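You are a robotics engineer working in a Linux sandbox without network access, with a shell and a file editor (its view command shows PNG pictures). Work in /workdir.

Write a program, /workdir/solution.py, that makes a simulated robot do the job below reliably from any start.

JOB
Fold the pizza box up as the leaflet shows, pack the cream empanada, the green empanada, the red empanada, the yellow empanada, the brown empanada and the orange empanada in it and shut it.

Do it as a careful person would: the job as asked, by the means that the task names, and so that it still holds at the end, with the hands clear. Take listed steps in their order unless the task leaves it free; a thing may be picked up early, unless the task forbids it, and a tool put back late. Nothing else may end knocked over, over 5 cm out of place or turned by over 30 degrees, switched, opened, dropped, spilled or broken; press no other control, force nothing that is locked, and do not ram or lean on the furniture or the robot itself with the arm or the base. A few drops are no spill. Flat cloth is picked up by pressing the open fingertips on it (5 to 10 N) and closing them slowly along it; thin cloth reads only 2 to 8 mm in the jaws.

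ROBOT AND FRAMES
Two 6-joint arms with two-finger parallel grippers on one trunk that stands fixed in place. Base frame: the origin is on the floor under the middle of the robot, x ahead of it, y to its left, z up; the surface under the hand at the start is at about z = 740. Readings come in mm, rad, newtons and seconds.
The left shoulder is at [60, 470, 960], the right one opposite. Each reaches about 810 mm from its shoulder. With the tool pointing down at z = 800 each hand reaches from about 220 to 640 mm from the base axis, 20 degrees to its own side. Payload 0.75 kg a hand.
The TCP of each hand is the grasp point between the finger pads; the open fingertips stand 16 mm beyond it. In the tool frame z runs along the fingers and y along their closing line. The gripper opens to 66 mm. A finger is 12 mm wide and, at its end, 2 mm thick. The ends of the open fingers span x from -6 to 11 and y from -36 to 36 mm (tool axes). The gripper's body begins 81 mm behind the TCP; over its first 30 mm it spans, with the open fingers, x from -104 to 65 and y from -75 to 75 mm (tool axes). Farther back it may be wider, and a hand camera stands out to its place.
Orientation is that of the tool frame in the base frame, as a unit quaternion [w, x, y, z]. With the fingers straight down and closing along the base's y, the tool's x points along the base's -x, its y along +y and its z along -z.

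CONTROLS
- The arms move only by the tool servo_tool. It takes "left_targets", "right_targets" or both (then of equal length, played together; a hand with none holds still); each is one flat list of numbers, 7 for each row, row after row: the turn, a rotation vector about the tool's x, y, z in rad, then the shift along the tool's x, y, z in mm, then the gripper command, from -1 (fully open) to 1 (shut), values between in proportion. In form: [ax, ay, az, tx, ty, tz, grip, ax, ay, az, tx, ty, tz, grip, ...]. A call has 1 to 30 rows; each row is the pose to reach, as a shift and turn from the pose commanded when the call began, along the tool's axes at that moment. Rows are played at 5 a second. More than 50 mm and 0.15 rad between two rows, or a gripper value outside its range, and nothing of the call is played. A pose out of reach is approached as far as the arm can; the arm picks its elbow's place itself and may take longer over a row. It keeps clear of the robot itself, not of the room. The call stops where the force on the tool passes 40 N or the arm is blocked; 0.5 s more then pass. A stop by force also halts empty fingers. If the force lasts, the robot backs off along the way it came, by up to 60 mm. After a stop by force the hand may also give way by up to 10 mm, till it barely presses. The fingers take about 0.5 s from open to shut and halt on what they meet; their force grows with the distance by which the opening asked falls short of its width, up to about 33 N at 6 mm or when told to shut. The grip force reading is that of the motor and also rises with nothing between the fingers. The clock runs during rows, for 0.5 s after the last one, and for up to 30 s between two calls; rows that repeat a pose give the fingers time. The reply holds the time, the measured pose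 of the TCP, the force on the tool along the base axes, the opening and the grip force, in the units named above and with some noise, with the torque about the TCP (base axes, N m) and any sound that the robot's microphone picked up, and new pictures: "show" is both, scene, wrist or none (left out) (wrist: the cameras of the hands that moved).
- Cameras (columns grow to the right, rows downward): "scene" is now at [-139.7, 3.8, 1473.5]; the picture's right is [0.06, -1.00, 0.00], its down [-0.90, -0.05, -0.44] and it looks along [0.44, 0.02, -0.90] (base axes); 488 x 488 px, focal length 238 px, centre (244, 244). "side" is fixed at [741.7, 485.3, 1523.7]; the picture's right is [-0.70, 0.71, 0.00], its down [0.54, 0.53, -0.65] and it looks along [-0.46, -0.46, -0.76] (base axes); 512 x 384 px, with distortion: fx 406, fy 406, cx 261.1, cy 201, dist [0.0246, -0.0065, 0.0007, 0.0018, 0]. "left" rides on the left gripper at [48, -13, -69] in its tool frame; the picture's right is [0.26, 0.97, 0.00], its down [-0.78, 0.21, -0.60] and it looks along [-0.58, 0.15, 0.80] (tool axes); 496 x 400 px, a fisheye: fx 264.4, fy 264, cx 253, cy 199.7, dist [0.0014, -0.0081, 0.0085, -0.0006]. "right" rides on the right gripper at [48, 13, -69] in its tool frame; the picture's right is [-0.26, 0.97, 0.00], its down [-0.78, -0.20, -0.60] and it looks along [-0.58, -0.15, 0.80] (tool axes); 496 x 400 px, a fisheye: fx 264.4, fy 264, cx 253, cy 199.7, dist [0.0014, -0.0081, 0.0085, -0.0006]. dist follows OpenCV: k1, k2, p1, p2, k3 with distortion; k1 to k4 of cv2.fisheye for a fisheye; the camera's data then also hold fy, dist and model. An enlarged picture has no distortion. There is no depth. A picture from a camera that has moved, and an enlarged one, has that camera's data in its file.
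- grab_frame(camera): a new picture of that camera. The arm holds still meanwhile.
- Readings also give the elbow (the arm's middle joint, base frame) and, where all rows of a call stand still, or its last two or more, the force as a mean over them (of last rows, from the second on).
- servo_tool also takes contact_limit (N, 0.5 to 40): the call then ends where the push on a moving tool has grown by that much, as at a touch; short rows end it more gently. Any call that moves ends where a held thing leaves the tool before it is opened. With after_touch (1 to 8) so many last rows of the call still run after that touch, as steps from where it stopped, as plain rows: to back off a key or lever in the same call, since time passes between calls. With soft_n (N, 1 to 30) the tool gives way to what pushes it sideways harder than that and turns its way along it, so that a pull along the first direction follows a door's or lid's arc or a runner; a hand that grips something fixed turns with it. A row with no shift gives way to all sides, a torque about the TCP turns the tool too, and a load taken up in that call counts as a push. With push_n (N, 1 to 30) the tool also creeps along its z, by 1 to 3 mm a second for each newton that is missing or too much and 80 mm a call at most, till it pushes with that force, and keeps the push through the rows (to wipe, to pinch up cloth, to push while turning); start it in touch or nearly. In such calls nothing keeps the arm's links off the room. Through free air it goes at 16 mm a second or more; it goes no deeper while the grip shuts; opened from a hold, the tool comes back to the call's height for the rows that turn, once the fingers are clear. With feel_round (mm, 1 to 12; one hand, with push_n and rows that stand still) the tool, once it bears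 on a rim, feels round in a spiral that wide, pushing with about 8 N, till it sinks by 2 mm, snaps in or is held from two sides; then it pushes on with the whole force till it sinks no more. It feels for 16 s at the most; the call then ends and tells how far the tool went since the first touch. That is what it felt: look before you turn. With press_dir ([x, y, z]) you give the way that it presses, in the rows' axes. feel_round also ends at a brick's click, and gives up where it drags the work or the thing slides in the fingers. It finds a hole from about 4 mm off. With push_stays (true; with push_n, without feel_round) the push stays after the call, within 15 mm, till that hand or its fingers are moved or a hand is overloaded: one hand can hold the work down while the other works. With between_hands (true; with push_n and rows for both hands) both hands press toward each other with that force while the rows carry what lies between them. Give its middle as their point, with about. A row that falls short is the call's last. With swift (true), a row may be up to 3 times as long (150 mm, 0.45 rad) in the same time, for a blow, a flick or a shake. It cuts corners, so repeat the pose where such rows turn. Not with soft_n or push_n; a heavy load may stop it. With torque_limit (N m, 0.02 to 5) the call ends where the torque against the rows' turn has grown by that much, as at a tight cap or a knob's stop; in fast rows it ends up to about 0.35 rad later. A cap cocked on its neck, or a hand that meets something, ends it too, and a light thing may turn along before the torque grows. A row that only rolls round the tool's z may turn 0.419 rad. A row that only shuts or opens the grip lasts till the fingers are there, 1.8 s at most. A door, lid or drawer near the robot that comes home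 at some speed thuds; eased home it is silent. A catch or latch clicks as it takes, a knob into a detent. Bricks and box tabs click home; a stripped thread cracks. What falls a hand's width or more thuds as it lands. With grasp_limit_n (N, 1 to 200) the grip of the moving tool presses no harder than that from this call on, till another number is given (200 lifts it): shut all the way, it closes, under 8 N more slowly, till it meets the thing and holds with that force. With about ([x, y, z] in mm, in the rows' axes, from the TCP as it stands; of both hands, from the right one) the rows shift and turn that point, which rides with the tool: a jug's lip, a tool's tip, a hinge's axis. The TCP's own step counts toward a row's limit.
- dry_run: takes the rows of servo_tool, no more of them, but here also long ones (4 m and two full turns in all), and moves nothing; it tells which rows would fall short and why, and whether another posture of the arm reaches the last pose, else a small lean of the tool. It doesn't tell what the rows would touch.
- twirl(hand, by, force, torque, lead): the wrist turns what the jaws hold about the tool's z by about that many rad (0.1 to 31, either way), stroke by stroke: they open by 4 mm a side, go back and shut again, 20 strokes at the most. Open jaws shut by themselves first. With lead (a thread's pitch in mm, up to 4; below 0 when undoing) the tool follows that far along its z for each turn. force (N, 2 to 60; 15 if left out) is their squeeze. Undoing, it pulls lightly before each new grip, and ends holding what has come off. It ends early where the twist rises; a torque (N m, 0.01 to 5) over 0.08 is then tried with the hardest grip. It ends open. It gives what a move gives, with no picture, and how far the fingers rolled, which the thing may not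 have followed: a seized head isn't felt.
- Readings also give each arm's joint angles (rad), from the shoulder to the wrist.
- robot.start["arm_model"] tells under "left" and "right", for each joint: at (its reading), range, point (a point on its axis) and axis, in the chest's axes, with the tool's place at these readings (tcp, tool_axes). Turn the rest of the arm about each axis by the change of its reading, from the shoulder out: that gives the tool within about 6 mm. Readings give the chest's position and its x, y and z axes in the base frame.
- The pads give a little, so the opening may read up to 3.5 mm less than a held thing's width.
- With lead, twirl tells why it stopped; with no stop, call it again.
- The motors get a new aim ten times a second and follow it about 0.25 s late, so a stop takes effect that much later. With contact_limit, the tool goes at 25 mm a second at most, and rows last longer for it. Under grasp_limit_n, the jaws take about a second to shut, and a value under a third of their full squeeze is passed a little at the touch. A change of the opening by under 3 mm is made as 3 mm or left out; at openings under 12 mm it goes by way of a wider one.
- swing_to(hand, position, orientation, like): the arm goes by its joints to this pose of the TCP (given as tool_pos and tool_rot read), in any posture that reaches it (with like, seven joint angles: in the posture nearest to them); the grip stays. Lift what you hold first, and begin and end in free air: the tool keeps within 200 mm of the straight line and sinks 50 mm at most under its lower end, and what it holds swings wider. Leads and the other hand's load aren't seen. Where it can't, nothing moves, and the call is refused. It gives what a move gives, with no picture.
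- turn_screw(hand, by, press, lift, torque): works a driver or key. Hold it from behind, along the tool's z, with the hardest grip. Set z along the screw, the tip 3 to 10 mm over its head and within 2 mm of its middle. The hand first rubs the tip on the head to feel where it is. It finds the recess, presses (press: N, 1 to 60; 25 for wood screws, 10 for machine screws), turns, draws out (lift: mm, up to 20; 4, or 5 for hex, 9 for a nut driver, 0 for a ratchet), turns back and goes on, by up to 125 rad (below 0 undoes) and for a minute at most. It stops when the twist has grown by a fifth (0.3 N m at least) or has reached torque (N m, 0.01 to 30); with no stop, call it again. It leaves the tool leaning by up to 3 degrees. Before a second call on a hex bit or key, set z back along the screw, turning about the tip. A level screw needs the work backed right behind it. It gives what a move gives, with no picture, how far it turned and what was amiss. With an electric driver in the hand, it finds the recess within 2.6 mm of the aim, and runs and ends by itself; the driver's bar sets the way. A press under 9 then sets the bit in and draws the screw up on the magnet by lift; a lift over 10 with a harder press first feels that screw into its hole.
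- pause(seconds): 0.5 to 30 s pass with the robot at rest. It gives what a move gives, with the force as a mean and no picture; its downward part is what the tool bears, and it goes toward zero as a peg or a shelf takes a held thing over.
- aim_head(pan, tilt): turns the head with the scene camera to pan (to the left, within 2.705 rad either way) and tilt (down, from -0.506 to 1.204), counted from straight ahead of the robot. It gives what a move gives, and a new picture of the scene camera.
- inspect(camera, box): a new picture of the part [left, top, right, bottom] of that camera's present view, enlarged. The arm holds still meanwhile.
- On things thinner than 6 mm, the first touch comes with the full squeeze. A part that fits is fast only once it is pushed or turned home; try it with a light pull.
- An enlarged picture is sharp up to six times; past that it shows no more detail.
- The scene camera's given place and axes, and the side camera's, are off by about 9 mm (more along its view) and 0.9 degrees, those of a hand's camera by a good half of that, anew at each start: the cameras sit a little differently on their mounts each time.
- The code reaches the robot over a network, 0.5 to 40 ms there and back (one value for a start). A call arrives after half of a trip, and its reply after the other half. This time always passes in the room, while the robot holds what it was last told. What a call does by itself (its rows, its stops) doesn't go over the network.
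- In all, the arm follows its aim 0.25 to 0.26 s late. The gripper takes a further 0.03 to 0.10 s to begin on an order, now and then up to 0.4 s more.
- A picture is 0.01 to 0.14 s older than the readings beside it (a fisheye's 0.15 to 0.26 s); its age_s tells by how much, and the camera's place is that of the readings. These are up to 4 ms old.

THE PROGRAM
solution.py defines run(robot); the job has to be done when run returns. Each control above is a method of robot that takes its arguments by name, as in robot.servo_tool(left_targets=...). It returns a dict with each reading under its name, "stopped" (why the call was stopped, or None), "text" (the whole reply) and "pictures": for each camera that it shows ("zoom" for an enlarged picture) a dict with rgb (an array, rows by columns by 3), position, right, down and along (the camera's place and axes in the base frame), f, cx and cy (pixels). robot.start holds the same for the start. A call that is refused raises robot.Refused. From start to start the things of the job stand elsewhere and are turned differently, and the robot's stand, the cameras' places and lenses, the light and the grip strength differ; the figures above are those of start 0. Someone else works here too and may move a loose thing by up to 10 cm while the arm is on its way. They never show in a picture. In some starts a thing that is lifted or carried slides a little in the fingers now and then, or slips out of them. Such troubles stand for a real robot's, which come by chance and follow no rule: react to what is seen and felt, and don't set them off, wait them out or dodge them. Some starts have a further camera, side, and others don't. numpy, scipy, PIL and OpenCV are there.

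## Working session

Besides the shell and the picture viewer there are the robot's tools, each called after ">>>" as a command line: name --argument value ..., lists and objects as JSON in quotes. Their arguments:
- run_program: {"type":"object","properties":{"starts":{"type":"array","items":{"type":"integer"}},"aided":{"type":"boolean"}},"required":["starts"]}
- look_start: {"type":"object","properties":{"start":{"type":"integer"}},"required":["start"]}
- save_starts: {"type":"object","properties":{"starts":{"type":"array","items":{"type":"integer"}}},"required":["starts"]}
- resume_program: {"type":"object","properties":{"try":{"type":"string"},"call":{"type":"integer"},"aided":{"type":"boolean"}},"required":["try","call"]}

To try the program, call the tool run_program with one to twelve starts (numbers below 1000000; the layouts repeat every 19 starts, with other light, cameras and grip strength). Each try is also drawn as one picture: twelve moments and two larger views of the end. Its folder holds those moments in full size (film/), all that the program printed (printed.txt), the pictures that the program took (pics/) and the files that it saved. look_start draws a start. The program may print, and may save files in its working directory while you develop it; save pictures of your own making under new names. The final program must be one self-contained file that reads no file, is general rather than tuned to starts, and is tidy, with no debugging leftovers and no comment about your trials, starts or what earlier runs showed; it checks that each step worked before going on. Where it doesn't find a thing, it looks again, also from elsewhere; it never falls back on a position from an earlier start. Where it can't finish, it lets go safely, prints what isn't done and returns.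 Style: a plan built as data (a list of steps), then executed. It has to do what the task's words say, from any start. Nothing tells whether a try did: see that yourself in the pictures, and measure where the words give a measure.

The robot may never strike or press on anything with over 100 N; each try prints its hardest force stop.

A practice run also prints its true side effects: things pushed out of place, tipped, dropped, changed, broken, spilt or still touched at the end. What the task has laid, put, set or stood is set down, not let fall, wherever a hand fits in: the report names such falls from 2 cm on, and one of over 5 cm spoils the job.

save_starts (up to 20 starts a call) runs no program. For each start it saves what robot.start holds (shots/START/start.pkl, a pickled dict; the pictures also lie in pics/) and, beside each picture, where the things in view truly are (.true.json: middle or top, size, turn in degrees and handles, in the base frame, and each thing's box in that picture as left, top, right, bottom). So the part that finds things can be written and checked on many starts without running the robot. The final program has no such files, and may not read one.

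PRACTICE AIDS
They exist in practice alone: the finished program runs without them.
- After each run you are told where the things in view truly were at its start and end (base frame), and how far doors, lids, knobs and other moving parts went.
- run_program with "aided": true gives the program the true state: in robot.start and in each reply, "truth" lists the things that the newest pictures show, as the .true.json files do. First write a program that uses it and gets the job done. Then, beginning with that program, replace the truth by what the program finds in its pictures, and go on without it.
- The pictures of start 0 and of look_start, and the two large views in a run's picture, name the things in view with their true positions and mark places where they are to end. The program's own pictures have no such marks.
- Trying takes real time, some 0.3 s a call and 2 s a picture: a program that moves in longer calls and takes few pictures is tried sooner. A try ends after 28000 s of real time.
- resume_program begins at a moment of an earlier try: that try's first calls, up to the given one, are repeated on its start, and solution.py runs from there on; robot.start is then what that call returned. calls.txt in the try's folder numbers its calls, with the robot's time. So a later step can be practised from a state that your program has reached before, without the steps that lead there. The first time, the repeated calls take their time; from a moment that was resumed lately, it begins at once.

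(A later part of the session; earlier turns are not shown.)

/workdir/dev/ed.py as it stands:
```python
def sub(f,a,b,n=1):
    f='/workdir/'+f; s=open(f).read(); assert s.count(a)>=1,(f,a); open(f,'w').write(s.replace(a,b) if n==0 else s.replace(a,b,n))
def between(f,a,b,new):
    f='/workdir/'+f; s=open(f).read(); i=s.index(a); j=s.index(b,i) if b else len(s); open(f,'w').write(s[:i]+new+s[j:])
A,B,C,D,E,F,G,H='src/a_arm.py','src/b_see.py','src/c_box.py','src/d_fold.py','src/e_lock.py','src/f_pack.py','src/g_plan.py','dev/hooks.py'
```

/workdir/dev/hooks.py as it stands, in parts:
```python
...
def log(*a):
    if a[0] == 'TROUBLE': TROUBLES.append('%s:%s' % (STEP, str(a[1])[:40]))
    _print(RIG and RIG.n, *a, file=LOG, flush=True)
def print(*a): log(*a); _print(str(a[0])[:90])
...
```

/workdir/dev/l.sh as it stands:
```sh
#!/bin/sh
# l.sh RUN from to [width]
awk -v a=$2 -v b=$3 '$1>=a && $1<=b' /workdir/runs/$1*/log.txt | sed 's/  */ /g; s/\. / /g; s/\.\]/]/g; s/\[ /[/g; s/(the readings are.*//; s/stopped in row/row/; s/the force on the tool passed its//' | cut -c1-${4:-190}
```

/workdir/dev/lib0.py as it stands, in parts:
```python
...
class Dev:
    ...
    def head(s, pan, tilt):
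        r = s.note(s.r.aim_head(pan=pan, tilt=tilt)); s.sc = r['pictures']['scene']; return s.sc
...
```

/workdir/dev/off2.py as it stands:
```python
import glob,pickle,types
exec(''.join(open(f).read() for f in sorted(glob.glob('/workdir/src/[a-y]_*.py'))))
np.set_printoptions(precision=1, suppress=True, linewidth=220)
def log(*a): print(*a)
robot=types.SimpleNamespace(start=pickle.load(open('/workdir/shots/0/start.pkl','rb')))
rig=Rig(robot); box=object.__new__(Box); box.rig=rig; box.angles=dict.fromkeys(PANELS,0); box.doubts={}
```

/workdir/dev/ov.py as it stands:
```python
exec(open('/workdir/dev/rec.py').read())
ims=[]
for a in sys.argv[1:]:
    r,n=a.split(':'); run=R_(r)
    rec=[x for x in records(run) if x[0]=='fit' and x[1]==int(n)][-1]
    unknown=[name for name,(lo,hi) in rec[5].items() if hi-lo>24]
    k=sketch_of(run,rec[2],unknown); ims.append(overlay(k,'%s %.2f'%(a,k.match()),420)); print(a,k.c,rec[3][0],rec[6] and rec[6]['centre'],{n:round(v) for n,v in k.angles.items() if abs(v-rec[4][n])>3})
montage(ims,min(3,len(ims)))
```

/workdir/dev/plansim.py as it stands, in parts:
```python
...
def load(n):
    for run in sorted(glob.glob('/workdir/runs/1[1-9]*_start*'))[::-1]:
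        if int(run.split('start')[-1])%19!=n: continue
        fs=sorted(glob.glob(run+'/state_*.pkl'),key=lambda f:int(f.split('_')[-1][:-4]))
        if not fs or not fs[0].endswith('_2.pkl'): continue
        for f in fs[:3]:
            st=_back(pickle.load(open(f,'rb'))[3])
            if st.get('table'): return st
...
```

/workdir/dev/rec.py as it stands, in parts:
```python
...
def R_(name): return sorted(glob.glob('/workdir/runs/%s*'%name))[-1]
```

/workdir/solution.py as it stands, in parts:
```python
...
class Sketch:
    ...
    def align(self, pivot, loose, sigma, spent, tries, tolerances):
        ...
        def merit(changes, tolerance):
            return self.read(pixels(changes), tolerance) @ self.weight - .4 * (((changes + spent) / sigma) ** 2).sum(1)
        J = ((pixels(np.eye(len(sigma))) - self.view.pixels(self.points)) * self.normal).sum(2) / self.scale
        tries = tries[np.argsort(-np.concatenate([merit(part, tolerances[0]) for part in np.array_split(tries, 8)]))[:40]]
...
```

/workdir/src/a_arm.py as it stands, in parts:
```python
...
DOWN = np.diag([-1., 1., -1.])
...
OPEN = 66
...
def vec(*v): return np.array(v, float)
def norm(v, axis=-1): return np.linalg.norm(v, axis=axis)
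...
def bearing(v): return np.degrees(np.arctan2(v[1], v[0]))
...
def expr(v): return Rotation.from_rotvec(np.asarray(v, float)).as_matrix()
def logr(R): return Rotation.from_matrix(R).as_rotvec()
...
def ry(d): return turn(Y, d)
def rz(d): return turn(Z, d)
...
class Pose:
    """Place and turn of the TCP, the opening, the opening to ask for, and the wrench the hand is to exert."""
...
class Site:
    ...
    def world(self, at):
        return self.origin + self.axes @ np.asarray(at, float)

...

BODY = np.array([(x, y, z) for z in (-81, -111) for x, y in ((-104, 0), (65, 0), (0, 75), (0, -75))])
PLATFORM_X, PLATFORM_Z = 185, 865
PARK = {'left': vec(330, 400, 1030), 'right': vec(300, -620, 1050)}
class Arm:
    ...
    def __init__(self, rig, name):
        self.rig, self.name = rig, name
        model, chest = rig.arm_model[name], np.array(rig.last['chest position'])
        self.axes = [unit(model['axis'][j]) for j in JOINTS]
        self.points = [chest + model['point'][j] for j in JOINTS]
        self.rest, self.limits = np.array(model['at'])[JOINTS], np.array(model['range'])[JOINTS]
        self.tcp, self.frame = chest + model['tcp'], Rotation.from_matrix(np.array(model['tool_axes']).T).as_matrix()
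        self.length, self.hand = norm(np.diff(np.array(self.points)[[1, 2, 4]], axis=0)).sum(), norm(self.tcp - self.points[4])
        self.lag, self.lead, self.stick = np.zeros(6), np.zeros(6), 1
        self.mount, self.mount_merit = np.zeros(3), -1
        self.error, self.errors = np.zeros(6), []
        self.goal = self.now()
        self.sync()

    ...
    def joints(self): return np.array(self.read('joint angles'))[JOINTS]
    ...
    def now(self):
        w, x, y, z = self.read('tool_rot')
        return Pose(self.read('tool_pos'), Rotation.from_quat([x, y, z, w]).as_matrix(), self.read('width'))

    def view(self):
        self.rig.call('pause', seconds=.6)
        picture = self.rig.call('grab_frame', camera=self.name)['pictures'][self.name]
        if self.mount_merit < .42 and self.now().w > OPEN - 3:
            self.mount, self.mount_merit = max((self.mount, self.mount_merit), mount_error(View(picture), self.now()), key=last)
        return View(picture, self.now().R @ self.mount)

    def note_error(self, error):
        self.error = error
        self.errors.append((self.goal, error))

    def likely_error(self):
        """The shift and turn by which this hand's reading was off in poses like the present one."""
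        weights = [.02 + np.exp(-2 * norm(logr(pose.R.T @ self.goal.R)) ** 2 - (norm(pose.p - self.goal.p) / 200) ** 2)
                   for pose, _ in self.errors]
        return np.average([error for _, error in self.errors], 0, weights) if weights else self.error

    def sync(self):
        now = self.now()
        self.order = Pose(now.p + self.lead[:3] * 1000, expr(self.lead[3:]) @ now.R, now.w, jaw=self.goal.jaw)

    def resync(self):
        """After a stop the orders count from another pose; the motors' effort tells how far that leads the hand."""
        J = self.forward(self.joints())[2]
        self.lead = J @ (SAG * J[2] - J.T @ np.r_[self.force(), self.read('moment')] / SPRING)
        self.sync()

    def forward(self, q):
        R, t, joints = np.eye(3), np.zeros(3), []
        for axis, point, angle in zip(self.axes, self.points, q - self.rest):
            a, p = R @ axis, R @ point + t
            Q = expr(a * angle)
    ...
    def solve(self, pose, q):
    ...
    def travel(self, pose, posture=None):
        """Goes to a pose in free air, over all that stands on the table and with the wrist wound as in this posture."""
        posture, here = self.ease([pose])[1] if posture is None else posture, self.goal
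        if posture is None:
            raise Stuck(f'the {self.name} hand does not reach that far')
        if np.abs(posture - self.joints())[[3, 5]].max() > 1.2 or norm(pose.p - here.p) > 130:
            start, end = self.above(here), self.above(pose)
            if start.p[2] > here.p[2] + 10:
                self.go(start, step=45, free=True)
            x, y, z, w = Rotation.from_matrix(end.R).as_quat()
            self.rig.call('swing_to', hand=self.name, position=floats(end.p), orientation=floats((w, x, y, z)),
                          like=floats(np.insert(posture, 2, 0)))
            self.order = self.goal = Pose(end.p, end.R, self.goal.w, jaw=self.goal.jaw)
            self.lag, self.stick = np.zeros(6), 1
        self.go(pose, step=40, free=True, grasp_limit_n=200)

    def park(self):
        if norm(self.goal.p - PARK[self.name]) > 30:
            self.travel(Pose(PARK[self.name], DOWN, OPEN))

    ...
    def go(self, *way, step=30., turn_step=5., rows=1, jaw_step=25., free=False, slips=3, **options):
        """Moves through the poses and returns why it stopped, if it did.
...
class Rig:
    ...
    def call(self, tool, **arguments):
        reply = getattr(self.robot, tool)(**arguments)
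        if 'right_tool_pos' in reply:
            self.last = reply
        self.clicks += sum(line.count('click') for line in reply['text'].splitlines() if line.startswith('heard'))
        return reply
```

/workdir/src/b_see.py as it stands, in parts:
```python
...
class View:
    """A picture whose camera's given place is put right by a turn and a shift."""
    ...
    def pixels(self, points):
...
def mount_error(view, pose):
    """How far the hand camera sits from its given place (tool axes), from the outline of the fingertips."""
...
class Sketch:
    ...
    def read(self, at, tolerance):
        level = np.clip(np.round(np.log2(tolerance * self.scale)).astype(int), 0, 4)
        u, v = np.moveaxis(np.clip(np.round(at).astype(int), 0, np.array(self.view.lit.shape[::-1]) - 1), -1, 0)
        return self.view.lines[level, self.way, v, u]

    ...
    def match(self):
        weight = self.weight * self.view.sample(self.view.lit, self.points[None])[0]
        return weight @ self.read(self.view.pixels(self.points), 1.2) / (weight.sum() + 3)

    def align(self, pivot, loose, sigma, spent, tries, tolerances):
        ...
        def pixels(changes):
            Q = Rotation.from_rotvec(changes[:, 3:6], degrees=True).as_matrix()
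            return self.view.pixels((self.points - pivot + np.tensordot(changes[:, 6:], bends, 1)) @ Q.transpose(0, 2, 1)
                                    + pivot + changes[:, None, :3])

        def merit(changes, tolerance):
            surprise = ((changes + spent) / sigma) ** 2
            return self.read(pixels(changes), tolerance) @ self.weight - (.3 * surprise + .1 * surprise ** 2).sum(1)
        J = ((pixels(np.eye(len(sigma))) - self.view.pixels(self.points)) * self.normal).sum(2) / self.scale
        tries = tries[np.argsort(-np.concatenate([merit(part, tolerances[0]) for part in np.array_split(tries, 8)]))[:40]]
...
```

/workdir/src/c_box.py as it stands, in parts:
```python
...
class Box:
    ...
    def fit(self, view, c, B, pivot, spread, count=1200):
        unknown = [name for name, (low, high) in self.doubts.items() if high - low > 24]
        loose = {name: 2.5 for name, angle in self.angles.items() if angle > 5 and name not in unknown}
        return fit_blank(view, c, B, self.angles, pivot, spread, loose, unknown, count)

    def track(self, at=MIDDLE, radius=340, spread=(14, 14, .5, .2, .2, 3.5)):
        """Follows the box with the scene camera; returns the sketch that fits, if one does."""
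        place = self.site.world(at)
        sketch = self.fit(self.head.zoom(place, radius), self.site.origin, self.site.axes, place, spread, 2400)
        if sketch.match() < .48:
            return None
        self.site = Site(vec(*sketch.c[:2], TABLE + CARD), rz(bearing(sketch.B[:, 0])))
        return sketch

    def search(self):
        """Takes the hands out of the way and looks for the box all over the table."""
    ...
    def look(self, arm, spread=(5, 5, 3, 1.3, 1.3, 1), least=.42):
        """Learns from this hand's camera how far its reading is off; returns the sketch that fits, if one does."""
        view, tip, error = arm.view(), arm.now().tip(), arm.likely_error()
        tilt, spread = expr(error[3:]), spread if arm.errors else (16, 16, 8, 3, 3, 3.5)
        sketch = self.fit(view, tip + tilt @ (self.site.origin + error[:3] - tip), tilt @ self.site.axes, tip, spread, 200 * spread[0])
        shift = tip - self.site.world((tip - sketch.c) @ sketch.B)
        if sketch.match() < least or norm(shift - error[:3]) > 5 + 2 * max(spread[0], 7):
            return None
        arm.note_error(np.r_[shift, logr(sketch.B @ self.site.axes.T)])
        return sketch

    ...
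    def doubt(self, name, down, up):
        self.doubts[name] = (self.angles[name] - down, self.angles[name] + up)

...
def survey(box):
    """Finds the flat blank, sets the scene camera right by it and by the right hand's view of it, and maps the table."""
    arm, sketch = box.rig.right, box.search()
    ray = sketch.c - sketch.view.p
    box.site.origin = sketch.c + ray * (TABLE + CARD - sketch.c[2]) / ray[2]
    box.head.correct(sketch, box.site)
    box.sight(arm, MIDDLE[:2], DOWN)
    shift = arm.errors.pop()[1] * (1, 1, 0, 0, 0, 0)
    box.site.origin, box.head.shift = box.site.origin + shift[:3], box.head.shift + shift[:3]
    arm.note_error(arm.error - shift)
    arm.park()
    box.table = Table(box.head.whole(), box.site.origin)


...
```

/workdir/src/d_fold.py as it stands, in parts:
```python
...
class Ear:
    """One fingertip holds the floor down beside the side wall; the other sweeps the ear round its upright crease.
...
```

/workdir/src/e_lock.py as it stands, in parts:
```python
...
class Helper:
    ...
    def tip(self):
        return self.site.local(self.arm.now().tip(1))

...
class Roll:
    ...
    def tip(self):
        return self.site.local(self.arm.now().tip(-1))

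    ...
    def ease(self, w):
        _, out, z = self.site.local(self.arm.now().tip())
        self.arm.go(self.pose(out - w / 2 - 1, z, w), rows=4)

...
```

View /workdir/tmp/m.png

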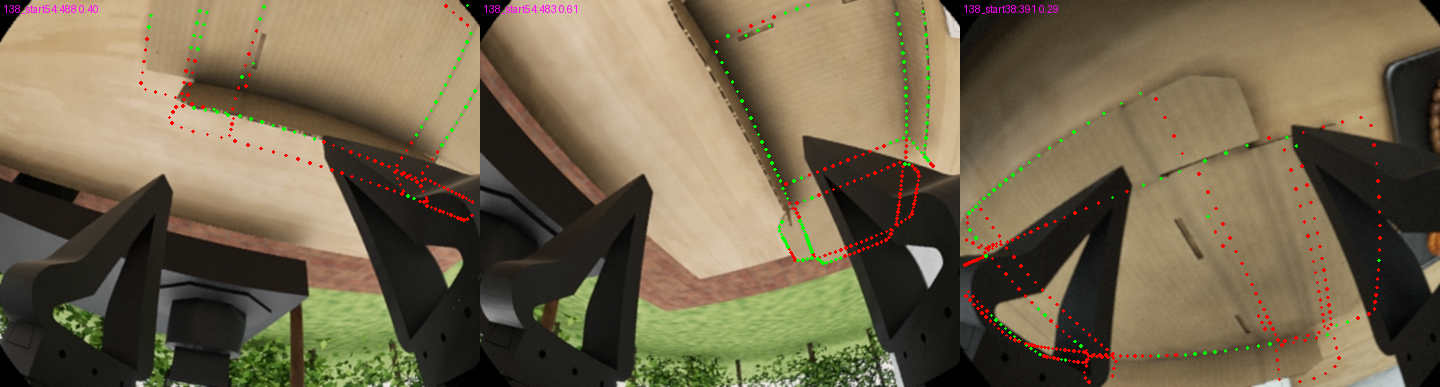

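```bash
cd /workdir; python3 dev/ov.py 138_start54:488 138_start54:491 138_start38:391; sed -n '484,492p' runs/138_start54/calls.txt | cut -c1-200; python3 - <<'EOF'
import pickle,numpy as np
np.set_printoptions(precision=2,suppress=True)
for r,n in ((54,483),(38,383)):
    import glob
    f=sorted(glob.glob(f'/workdir/runs/138_start{r}/state_*.pkl'),key=lambda f:abs(int(f.split('_')[-1][:-4])-n))[0]
    s=pickle.load(open(f,'rb')); print(f,s[2]['mount'],s[2]['mount_merit'])
EOF
```

```text
138_start54:488 [ 536.7 -513.9  740.4] [ 489.5 -521.1  735.6] [505.0, -530.0, 742.0] {}
138_start54:491 [ 514.6 -533.5  748.8] [ 496.3 -525.7  734.9] [505.0, -530.0, 742.0] {}
138_start38:391 [ 401.4 -121.6  746.7] [ 408.2 -112.8  748.3] [400.0, -120.0, 742.0] {}
484 726.5 s swing_to
485 727.3 s servo_tool
486 727.3 s inspect
487 729.2 s pause
488 729.3 s grab_frame
489 732.2 s servo_tool
490 733.4 s pause
491 733.4 s grab_frame
492 736.6 s servo_tool
/workdir/runs/138_start54/state_483.pkl [ 7.    1.75 -3.25] 0.46318492
/workdir/runs/138_start38/state_383.pkl [ 1.5  -1.75  0.5 ] 0.501939
```

View /workdir/tmp/m.png

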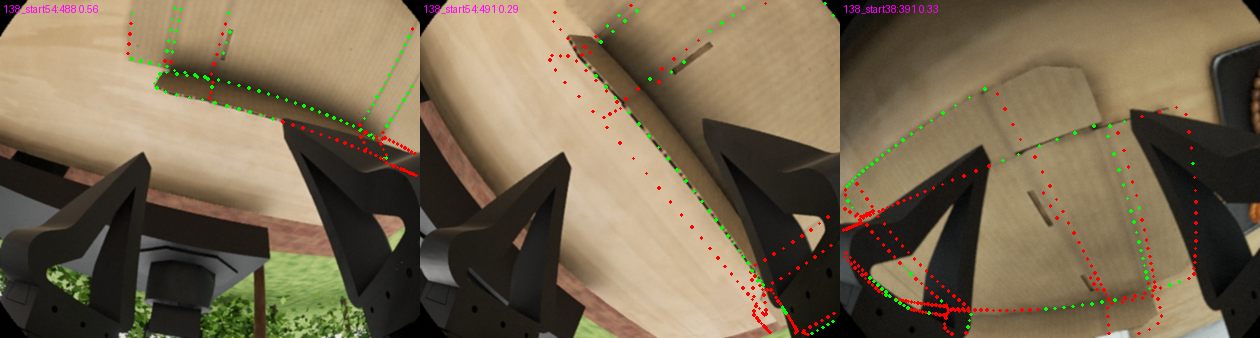

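```bash
cd /workdir; cat >> dev/rec.py <<'EOF'
def _back(v):
    if isinstance(v, tuple) and len(v) == 3 and isinstance(v[0], str) and v[0] == '#':
        o = object.__new__(globals()[v[1]]); vars(o).update(_back(v[2])); return o
    if isinstance(v, (list, tuple)): return type(v)(_back(x) for x in v)
    if isinstance(v, dict): return {k: _back(x) for k, x in v.items()}
    return v
def load(name,n):
    f=min(glob.glob(R_(name)+'/state_*.pkl'),key=lambda f:abs(int(f.split('_')[-1][:-4])-n)); box.head=object.__new__(Head)
    for o,p in zip((rig,rig.left,rig.right,box,box.head),pickle.load(open(f,'rb'))): vars(o).update(_back(p))
    return int(f.split('_')[-1][:-4])
EOF
cat > tmp/t.py <<'EOF'
exec(open('/workdir/dev/rec.py').read())
np.set_printoptions(precision=2)
load('138_start54',483); e=Ear(box,'near front ear'); print(e.posture,[rig.right.ease([e.pose(*to) for to in e.SWEEP]) for e.inner in (1,-1)]); print(rig.right.limits.T, rig.right.hand)
for r in (54,38,41):
    load('138_start%d'%r,2000); print(r)
    for pose,err in rig.right.errors[::7]: print(np.round(pose.p),'roll %4.0f'%bearing(pose.R[:,0]),pose.R[:,2],np.round(err[:3]),np.round(np.degrees(err[3:]),1))
EOF
python3 tmp/t.py
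```

```text
[-0.13  0.44  2.13 -2.71 -0.72 -1.56] [(np.float64(0.14212873665796755), array([-0.13,  0.44,  2.13, -2.71, -0.72, -1.56])), (np.float64(0.4477491124951019), array([-0.1 ,  0.44,  2.11,  0.43,  0.73, -1.53]))]
[[-3.05 -1.82  0.03 -3.05 -1.83 -3.05]
 [ 3.05  1.22  3.11  3.05  2.2   3.05]] 199.75207132843437
54
[ 286. -365.  929.] roll  151 [ 0.  0. -1.] [0. 0. 0.] [ 1.4  3.9 -0.5]
[ 443. -636.  784.] roll  137 [ 0.06 -0.03 -1.  ] [ 7.  6. -1.] [ 4.1  2.7 -1.2]
[ 476. -554.  925.] roll -109 [-0.09 -0.07 -0.99] [ 7.  4. -0.] [ 4.1  2.6 -0. ]
[ 483. -498.  810.] roll -108 [-0.1  -0.08 -0.99] [ 4.  1. -2.] [ 3.9  3.2 -0.8]
[ 425. -570.  932.] roll -118 [-0.07  0.02 -1.  ] [ 9.  6. -2.] [4.7 2.4 0.4]
[ 386. -435.  930.] roll   83 [-0.08 -0.13 -0.99] [2. 4. 0.] [ 2.8  4.  -0.2]
[ 408. -500.  803.] roll   93 [-0.06 -0.11 -0.99] [3. 4. 0.] [ 1.9  3.3 -1.3]
[ 398. -437.  929.] roll   81 [-0.09 -0.12 -0.99] [ 7.  5. -2.] [ 2.4  4.4 -0.7]
38
[ 304. -215.  929.] roll  172 [ 0.  0. -1.] [ 0.  0. -1.] [-3.2 -0.1 -0.3]
[ 472. -255.  795.] roll  -89 [-0.03 -0.2  -0.98] [3. 2. 2.] [-2.3  1.8 -0.4]
[ 442. -157.  817.] roll -112 [ 0.05  0.1  -0.99] [-3.  2.  1.] [-2.8  1.  -0.5]
[291.  42. 932.] roll  163 [ 0.38 -0.06 -0.92] [ 8. 19.  2.] [ 2.2 -3.3  0. ]
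[343.  82. 800.] roll  163 [ 0.38 -0.05 -0.92] [ 8. 20.  3.] [ 2.2 -3.3 -0.1]
[231. -13. 930.] roll  171 [-0.11  0.05 -0.99] [ 3. -3.  0.] [-3.4 -0.9 -0.1]
[283. -93. 801.] roll  101 [-0.08  0.28 -0.96] [-4.  4. -0.] [-2.3  0.6  0.6]
[ 261. -202.  928.] roll -145 [-0.01 -0.04 -1.  ] [ 3. -2.  1.] [-2.7 -0.4 -0.3]
[ 413. -139.  927.] roll  156 [-0.03 -0.05 -1.  ] [ 1.  2. -1.] [-3.7 -0.1 -0.8]
[ 320. -103.  931.] roll -164 [ 0.17  0.01 -0.99] [10.  1. -0.] [-3.1  0.5 -1.2]
[ 345. -259.  928.] roll -170 [-0.01 -0.05 -1.  ] [ 4.  1. -2.] [-3.3  0.6 -0.9]
[ 375. -292.  927.] roll -173 [-0.03 -0.05 -1.  ] [-1.  2. -1.] [-3.2  0.5 -0.6]
[ 460. -463.  963.] roll  -76 [ 0.06 -0.36 -0.93] [ 1. -1.  3.] [-0.9  0.7 -1.4]
[ 398. -653.  959.] roll -166 [-0.09 -0.05 -0.99] [-2. 12.  1.] [-0.6  1.9 -0.8]
41
[ 393. -276.  929.] roll -172 [ 0.  0. -1.] [0. 0. 0.] [-0.7 -0.8  7.5]
[ 511. -270.  926.] roll   98 [ 0.01  0.33 -0.95] [-1.  5. -0.] [-0.7 -3.   6.7]
[ 477. -227.  931.] roll  -61 [ 0.09 -0.17 -0.98] [12.  6.  5.] [-2.8  0.1  7.2]
[298. -53. 926.] roll  122 [-0.16  0.3  -0.94] [-3.  4.  1.] [ 1.  -3.   6.8]
[ 329. -128.  929.] roll  122 [-0.04  0.15 -0.99] [-3.  3.  1.] [ 0.5 -2.4  7.4]
[ 376. -177.  821.] roll  127 [-0.07  0.13 -0.99] [0. 5. 1.] [ 0.4 -2.   7.1]
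[ 371. -289.  836.] roll  144 [ 0.13 -0.23 -0.97] [ 2.  5. -0.] [-0.6  0.2  7.3]
[ 410. -142.  929.] roll  157 [ 0.01 -0.02 -1.  ] [-3.  3. -1.] [-0.6 -1.6  7. ]
[316. -93. 930.] roll -164 [ 0.17  0.02 -0.98] [ 3.  3. -1.] [-1.7 -0.7  7. ]
[ 327. -237.  927.] roll -173 [ 0.02 -0.02 -1.  ] [ 3.  1. -2.] [-0.9 -0.6  6.9]
[ 316. -278.  928.] roll -176 [ 0.02 -0.03 -1.  ] [ 4.  2. -2.] [-1.1 -0.6  6.9]
[ 455. -433.  959.] roll  -79 [ 0.06 -0.36 -0.93] [ 4. -1.  3.] [-1.8  0.2  7.2]
[ 453. -507.  960.] roll -159 [ 0.04 -0.05 -1.  ] [ 4. -1. -1.] [-1.4  0.3  7.1]
```

```bash
cd /workdir; cat > tmp/t.py <<'EOF'
exec(open('/workdir/dev/rec.py').read())
np.set_printoptions(precision=2)
D=[]
for r in (38,39,40,41,42,44,45,46,48,51,52,54):
    load('138_start%d'%r,3000)
    for arm in rig.arms:
        seq=[]
        for pose,err in arm.errors:
            q=arm.ease([pose])[1]
            if q is None: continue
            if abs(q[3])>1.9: q=q*vec(1,1,1,1,-1,1)+vec(0,0,0,np.pi,0,np.pi)
            seq.append((pose,err,[arm.forward(x)[2]*vec(1e3,1e3,1e3,1,1,1)[:,None] for x in (q,q*vec(1,1,1,1,-1,1)+vec(0,0,0,np.pi,0,np.pi))]))
        D.append((r,arm.name,seq))
def kal(slop,const,noise,drift=0,show=False,mount=.5):
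    res={'left':[],'right':[]}; old={'left':[],'right':[]}; ll=0
    for r,name,seq in D:
        P=np.diag(np.r_[np.radians(slop),const[:3],np.radians(const[3:]),np.radians([mount]*3)]**2); th=np.zeros(15); N=np.diag(np.r_[noise[:3],np.radians(noise[3:])]**2); fl=0
        for i,(pose,err,Js) in enumerate(seq):
            best=None
            for b,J in enumerate(Js):
                H=np.c_[J,np.eye(6),np.r_[np.zeros((3,3)),pose.R]]; S=H@P@H.T+N; e=err-H@th; c=e@np.linalg.solve(S,e)+np.linalg.slogdet(S)[1]+8*b
                if best is None or c<best[0]: best=(c,H,S,e,b)
            c,H,S,e,b=best; K=P@H.T@np.linalg.inv(S); th=th+K@e; P=P-K@H@P; ll+=c; fl+=b
            P[6:12,6:12]+=drift*N
            if i:
                res[name].append(e)
                w=[.02+np.exp(-2*norm(logr(p.R.T@pose.R))**2-(norm(p.p-pose.p)/200)**2) for p,_,_ in seq[:i]] if show else 0
                if show: old[name].append(err-np.average([x for _,x,_ in seq[:i]],0,w))
        if show and name=='right': print(r,fl,np.degrees(th[:6]).round(1),th[6:9].round(),np.degrees(th[9:]).round(1))
    if show:
        for n in res:
            for R in (old,res): E=np.array(R[n])*vec(1,1,1,57.3,57.3,57.3); print(n,len(E),E.std(0),np.percentile(abs(E),99,0))
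    return ll
from scipy.optimize import minimize
x0=np.log([.4,.5,.6,2,3.5,4.5,10,5,1,1,2.5,1.5,.6,.5,.5])
f=lambda x,show=False:(lambda v:kal(v[:6],v[[6,6,7,8,8,9]],v[[10,10,11,12,12,13]],0,show,v[14]))(np.exp(x))
r=minimize(f,x0,method='L-BFGS-B',options=dict(maxiter=15)); print(np.exp(r.x),r.fun); f(r.x,True)
x=r.x.copy(); x[14]=-5; print(f(x))
EOF
time python3 tmp/t.py
```

```text
[0.87 0.34 0.35 2.42 1.57 1.92 6.71 3.54 0.36 0.82 2.15 1.47 0.37 0.28 0.31] -19957.599360993805
38 13 [ 0.6 -0.3  0.1 -1.7  2.6  1.3] [ 8.  8. -2.] [-0.2  0.1 -0.5  0.1 -0.5  0. ]
39 0 [-0.3 -0.2 -0.1 -1.  -1.1 -1.2] [-4.  2. -1.] [ 0.   0.1  0.5 -0.2 -0.2 -0. ]
40 0 [ 0.3 -0.2  0.1 -0.6 -2.1  2.2] [-5.  3. -1.] [ 0.1 -0.4 -1.  -0.2  0.   0.1]
41 0 [ 0.9 -0.2  0.1 -1.1 -0.4 -4.8] [ 2. -1. -0.] [-0.3 -0.5  1.  -0.1  0.6 -0.1]
42 3 [ 1.2  0.  -0.1 -4.2  0.8  0.9] [-1.  7. -1.] [-0.7 -0.3  0.2 -0.2  0.4  0. ]
44 0 [ 0.  -0.1  0.5  1.9  1.7 -1.4] [10. -3.  2.] [ 0.7 -0.2 -0.2 -0.3 -0.1 -0. ]
45 0 [ 0.2  0.  -0.1 -0.1  0.3  2.4] [ 2.  1. -0.] [-0.1 -0.5 -0.4  0.2  0.   0.1]
46 2 [ 0.6 -0.2 -0.2 -2.2 -1.1  1.6] [-5.  3. -1.] [-0.2 -0.3 -0.6  0.3 -0.4  0. ]
48 0 [-1.  -0.1  0.5  1.9  0.9 -1. ] [7. 3. 2.] [ 0.3  0.   0.5  0.5  0.5 -0. ]
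51 0 [-0.7 -0.2  0.3 -2.   0.6  1.9] [3. 9. 1.] [ 0.1 -0.1 -0.8  0.3 -0.2  0. ]
52 0 [-1.5  0.1 -0.1  3.3  1.6 -0.3] [ 9. -0.  2.] [ 0.9  0.4 -0.3 -0.3  0.1 -0. ]
54 3 [-0.3  0.5 -0.2  3.   3.1 -1.3] [16. -2.  2.] [ 0.7 -0.1  0.2  0.2 -0.2 -0. ]
left 56 [3.32 2.19 1.93 0.58 0.59 0.73] [11.    6.19  4.84  1.48  1.99  2.39]
left 56 [1.9  1.97 1.75 0.42 0.43 0.4 ] [5.11 4.96 4.6  1.08 1.31 1.52]
right 941 [3.13 2.51 1.43 0.69 0.67 0.39] [11.64  7.85  4.29  2.17  2.09  1.14]
right 941 [2.52 1.9  1.47 0.36 0.44 0.29] [9.49 5.24 3.96 1.17 1.35 0.89]
-19198.593862127476
real	0m19.316s
user	0m20.731s
sys	0m0.050s
```

```bash
cd /workdir; cat > tmp/e.py <<'EOF'
exec(open('dev/ed.py').read())
sub(B,"""            surprise = ((changes + spent) / sigma) ** 2
            return self.read(pixels(changes), tolerance) @ self.weight - (.3 * surprise + .1 * surprise ** 2).sum(1)
""","""            return self.read(pixels(changes), tolerance) @ self.weight - .4 * (((changes + spent) / sigma) ** 2).sum(1)
""")
between(C,"        view, tip, error = arm.view()","        return sketch\n\n    def best_angles",'''        view, tip, (error, doubt) = arm.view(), arm.now().tip(), arm.likely_error()
        tilt, spread = expr(error[3:]), np.hypot(spread, np.r_[doubt[:3], np.degrees(doubt[3:])])
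        sketch = self.fit(view, tip + tilt @ (self.site.origin + error[:3] - tip), tilt @ self.site.axes, tip, spread, int(200 * spread.max()))
        if sketch.match() < least:
            return None
        arm.note_error(np.r_[tip - self.site.world((tip - sketch.c) @ sketch.B), logr(sketch.B @ self.site.axes.T)])
''')
between(C,"    shift = arm.errors.pop()","    box.table = Table",'''    shift = arm.error[:3] * (1, 1, 0)
    box.site.origin, box.head.shift = box.site.origin + shift, box.head.shift + shift
    arm.causes[6:9] -= shift
    arm.park()
''')
sub(C,"""    arm, sketch = box.rig.right, box.search()
""","""    arm, sketch = box.rig.right, box.search()
    box.rig.left.find_mount()
""")
sub(A,"""        self.mount, self.mount_merit = np.zeros(3), -1
        self.error, self.errors = np.zeros(6), []
""","""        self.mount, self.mount_merit = np.zeros(3), .2
        self.error, self.causes, self.doubt = np.zeros(6), 0 * CAUSES, np.diag(CAUSES ** 2)
""")
between(A,"    def view(self):","    def sync(self):",'''    def view(self):
        self.rig.call('pause', seconds=.6)
        picture = self.rig.call('grab_frame', camera=self.name)['pictures'][self.name]
        if self.mount_merit < CLEAR_TIPS and self.now().w > OPEN - 3:
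            self.mount, self.mount_merit = max((self.mount, self.mount_merit), mount_error(View(picture), self.now()), key=last)
        return View(picture, self.now().R @ self.mount)

    def find_mount(self):
        """Turns the parked hand till its camera sees the fingertips against something light."""
        for roll, lean in ((0, 0), (50, 0), (-50, 0), (100, 0), (0, -25), (-100, 0)):
            if self.mount_merit < CLEAR_TIPS:
                self.travel(Pose(PARK[self.name], rz(roll) @ ry(lean) @ DOWN, OPEN))
                self.view()
                log('mount', self.name, roll, self.mount, '%.2f' % self.mount_merit)  # DEV

    def effects(self):
        """What each cause of error does to the reading of the tool's place and turn in the present posture."""
        _, R, J = self.forward(self.joints())
        return np.c_[np.r_[J[:3] * 1000, J[3:]], np.eye(6), np.r_[0 * R, R]]

    def likely_error(self):
        """The shift and turn by which this hand's reading is likely off, and the doubt in them."""
        H = self.effects()
        return H @ self.causes, np.sqrt(np.diag(H @ self.doubt @ H.T))

    def note_error(self, error):
        H, self.error = self.effects(), error
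        gain = self.doubt @ H.T @ np.linalg.inv(H @ self.doubt @ H.T + np.diag(SCATTER ** 2))
        self.causes, self.doubt = self.causes + gain @ (error - H @ self.causes), self.doubt - gain @ H @ self.doubt

''')
sub(A,"""
BODY = np.array(""","""
# how far the six joints' readings, the scene camera's place and aim and the hand camera's aim may be off, and a single look
CAUSES = np.r_[np.radians((.9, .4, .4, 2.5, 2.2, 3)), 8, 8, 4, np.radians((.4, .4, .9, .35, .35, .35))]
SCATTER = np.r_[2.5, 2.5, 1.5, np.radians((.4, .4, .3))]
CLEAR_TIPS = .42

BODY = np.array(""")
sub(A,"""        self.go(pose, step=40, free=True, grasp_limit_n=200)
""","""        self.go(pose, step=40, free=True, grasp_limit_n=200)
        self.error = self.likely_error()[0]
""")
EOF
python3 tmp/e.py; sh dev/l.sh 138_start38 1000 1300 170 | grep -E "find|near|grasp|set|STEP|TROUB|!" | cut -c1-150 | head -40; grep -h -E "^[0-9]+ near " runs/138_*/log.txt | awk '{print $5}' | sort -n | tr '\n' ' '
```

```text
1012 STEP pack the cream empanada sim 1462 real 2339 [335 -56 8 t0] fs=89 ns=89 fw=95 nw=94 flap=58 front=89 top=86 inner=93 back=20 ffe=90 nfe=90 fbe
1015 find cream 24 0.79 [316 323 750] 190 true-[0 9 4] yaw 188 tilt 0
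1021 near cream left 0.43 [314 313 750] 190 true-[2 19 4] yaw 188 tilt 0 lean 30 [51 -44 0]
1027 grasp [317.6 312.3 750 ] w34.2 g2.6
1033 set [51.6 -46.7 9.9] w34.2 g3.4 [-4.1 5.6 3.6]
1038 find cream 24 0.39 [392.5 -113.2 750 ] 270 true-[-1.5 9.2 3 ] yaw 272 tilt 0
1039 STEP pack the green empanada sim 1496 real 2391 [335 -56 8 t0] fs=89 ns=89 fw=95 nw=94 flap=58 front=89 top=86 inner=93 back=20 ffe=90 nfe=90 fbe
1040 find green 24 0.77 [414 331 750] 180 true-[1 8 4] yaw 178 tilt 0
1046 near green left 0.00 [402 353 750] 185 true-[-66 -46 4] yaw 178 tilt 0 lean 20 [-51 -44 0]
1046 TROUBLE the green empanada is not where it was
1047 STEP pack the green empanada 1 sim 1506 real 2403 [335 -56 8 t0] fs=89 ns=89 fw=95 nw=94 flap=58 front=89 top=86 inner=93 back=20 ffe=90 nfe=90 f
1052 find green 24 0.01 [390 307 750] 195 true-[-54 0 4] yaw 178 tilt 0
1053 find green 130 0.77 [336 299 750] 180 true-[0 8 4] yaw 178 tilt 0
1059 near green left 0.53 [338 295 750] 180 true-[-2 12 4] yaw 178 tilt 0 lean 20 [-51 -44 0]
1066 grasp [337.1 294.7 750.4] w34.2 g3.8
1072 set [-50.6 -43.2 9.2] w34.6 g4.1 [-2.8 6.4 5.8]
1077 find green 24 0.63 [293.8 -118.1 750 ] 275 true-[-0.8 5.1 3 ] yaw 271 tilt 0
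1078 STEP pack the red empanada sim 1545 real 2467 [335 -56 8 t0] fs=89 ns=89 fw=95 nw=94 flap=58 front=89 top=86 inner=93 back=20 ffe=90 nfe=90 fbe=9
1079 find red 24 0.78 [318 247 750] 180 true-[3 9 -2] yaw 182 tilt 7
1085 near red left 0.27 [324 243 750] 180 true-[-3 13 -2] yaw 182 tilt 7 lean 30 [0 -44 0]
1085 TROUBLE the red empanada is not where it was
1086 STEP pack the red empanada 1 sim 1556 real 2480 [335 -56 8 t0] fs=89 ns=89 fw=95 nw=94 flap=58 front=89 top=86 inner=93 back=20 ffe=90 nfe=90 fbe
1091 find red 24 0.78 [318 247 750] 180 true-[3 9 -2] yaw 182 tilt 7
1097 near red left 0.27 [324 243 750] 180 true-[-3 13 -2] yaw 182 tilt 7 lean 30 [0 -44 0]
1097 TROUBLE the red empanada is not where it was
1098 STEP pack the red empanada 2 sim 1571 real 2501 [335 -56 8 t0] fs=89 ns=89 fw=95 nw=94 flap=58 front=89 top=86 inner=93 back=20 ffe=90 nfe=90 fbe
1103 find red 24 0.78 [318 247 750] 180 true-[3 9 -2] yaw 182 tilt 7
1109 near red left 0.27 [324 243 750] 180 true-[-3 13 -2] yaw 182 tilt 7 lean 30 [0 -44 0]
1109 TROUBLE the red empanada is not where it was
1110 STEP pack the red empanada 3 sim 1586 real 2521 [335 -56 8 t0] fs=89 ns=89 fw=95 nw=94 flap=58 front=89 top=86 inner=93 back=20 ffe=90 nfe=90 fbe
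1115 find red 24 0.78 [318 247 750] 180 true-[3 9 -2] yaw 182 tilt 7
1121 near red left 0.27 [324 243 750] 180 true-[-3 13 -2] yaw 182 tilt 7 lean 30 [0 -44 0]
1121 TROUBLE the red empanada is not where it was
-5.0:1.03 -2.9:0.76 -2.9:0.85 -2.2:0.51 -2.2:0.80 -2.2:0.91 -2.2:1.06 -2.2:1.08 -1.5:0.79 -1.5:0.96 -1.5:1.04 -1.5:1.04 -1.5:1.07 -1.5:1.07 -1.5:1.08 -1.5:1.08 -1.5:1.08 -1.5:1.09 -1.5:1.10 -1.5:1.12 -0.8:0.60 -0.8:0.79 -0.8:0.87 -0.8:1.12 0.00 c c c c c c c c c c c c c c c c c c c c c g13 g25 g26 g29 g33 g4 g6 land land land land land land land land land land land land land land land land land land land land land land land land land land land land land to to to to to to to to to to to to to to to to to to to to to to to to to to to to to to to to to to to to to to to to to 0.27 0.27 0.27 0.27 0.39 0.41 0.43 0.45 0.46 0.46 0.46 0.47 0.52 0.53 0.53 0.54 0.56 0.56 0.56 0.57 0.57 0.57 0.58 0.59 0.60 0.60 0.61 0.61 0.61 0.61 0.62 0.63 0.63 0.63 0.64 0.64 0.65 0.65 0.66 0.67 0.68 0.68 0.69 0.69 0.74 0.75 0.75 0.75 0.76 0.78 0.80 12,22 12,23 12,26 13,26 13,27 14,29 16,28 
```

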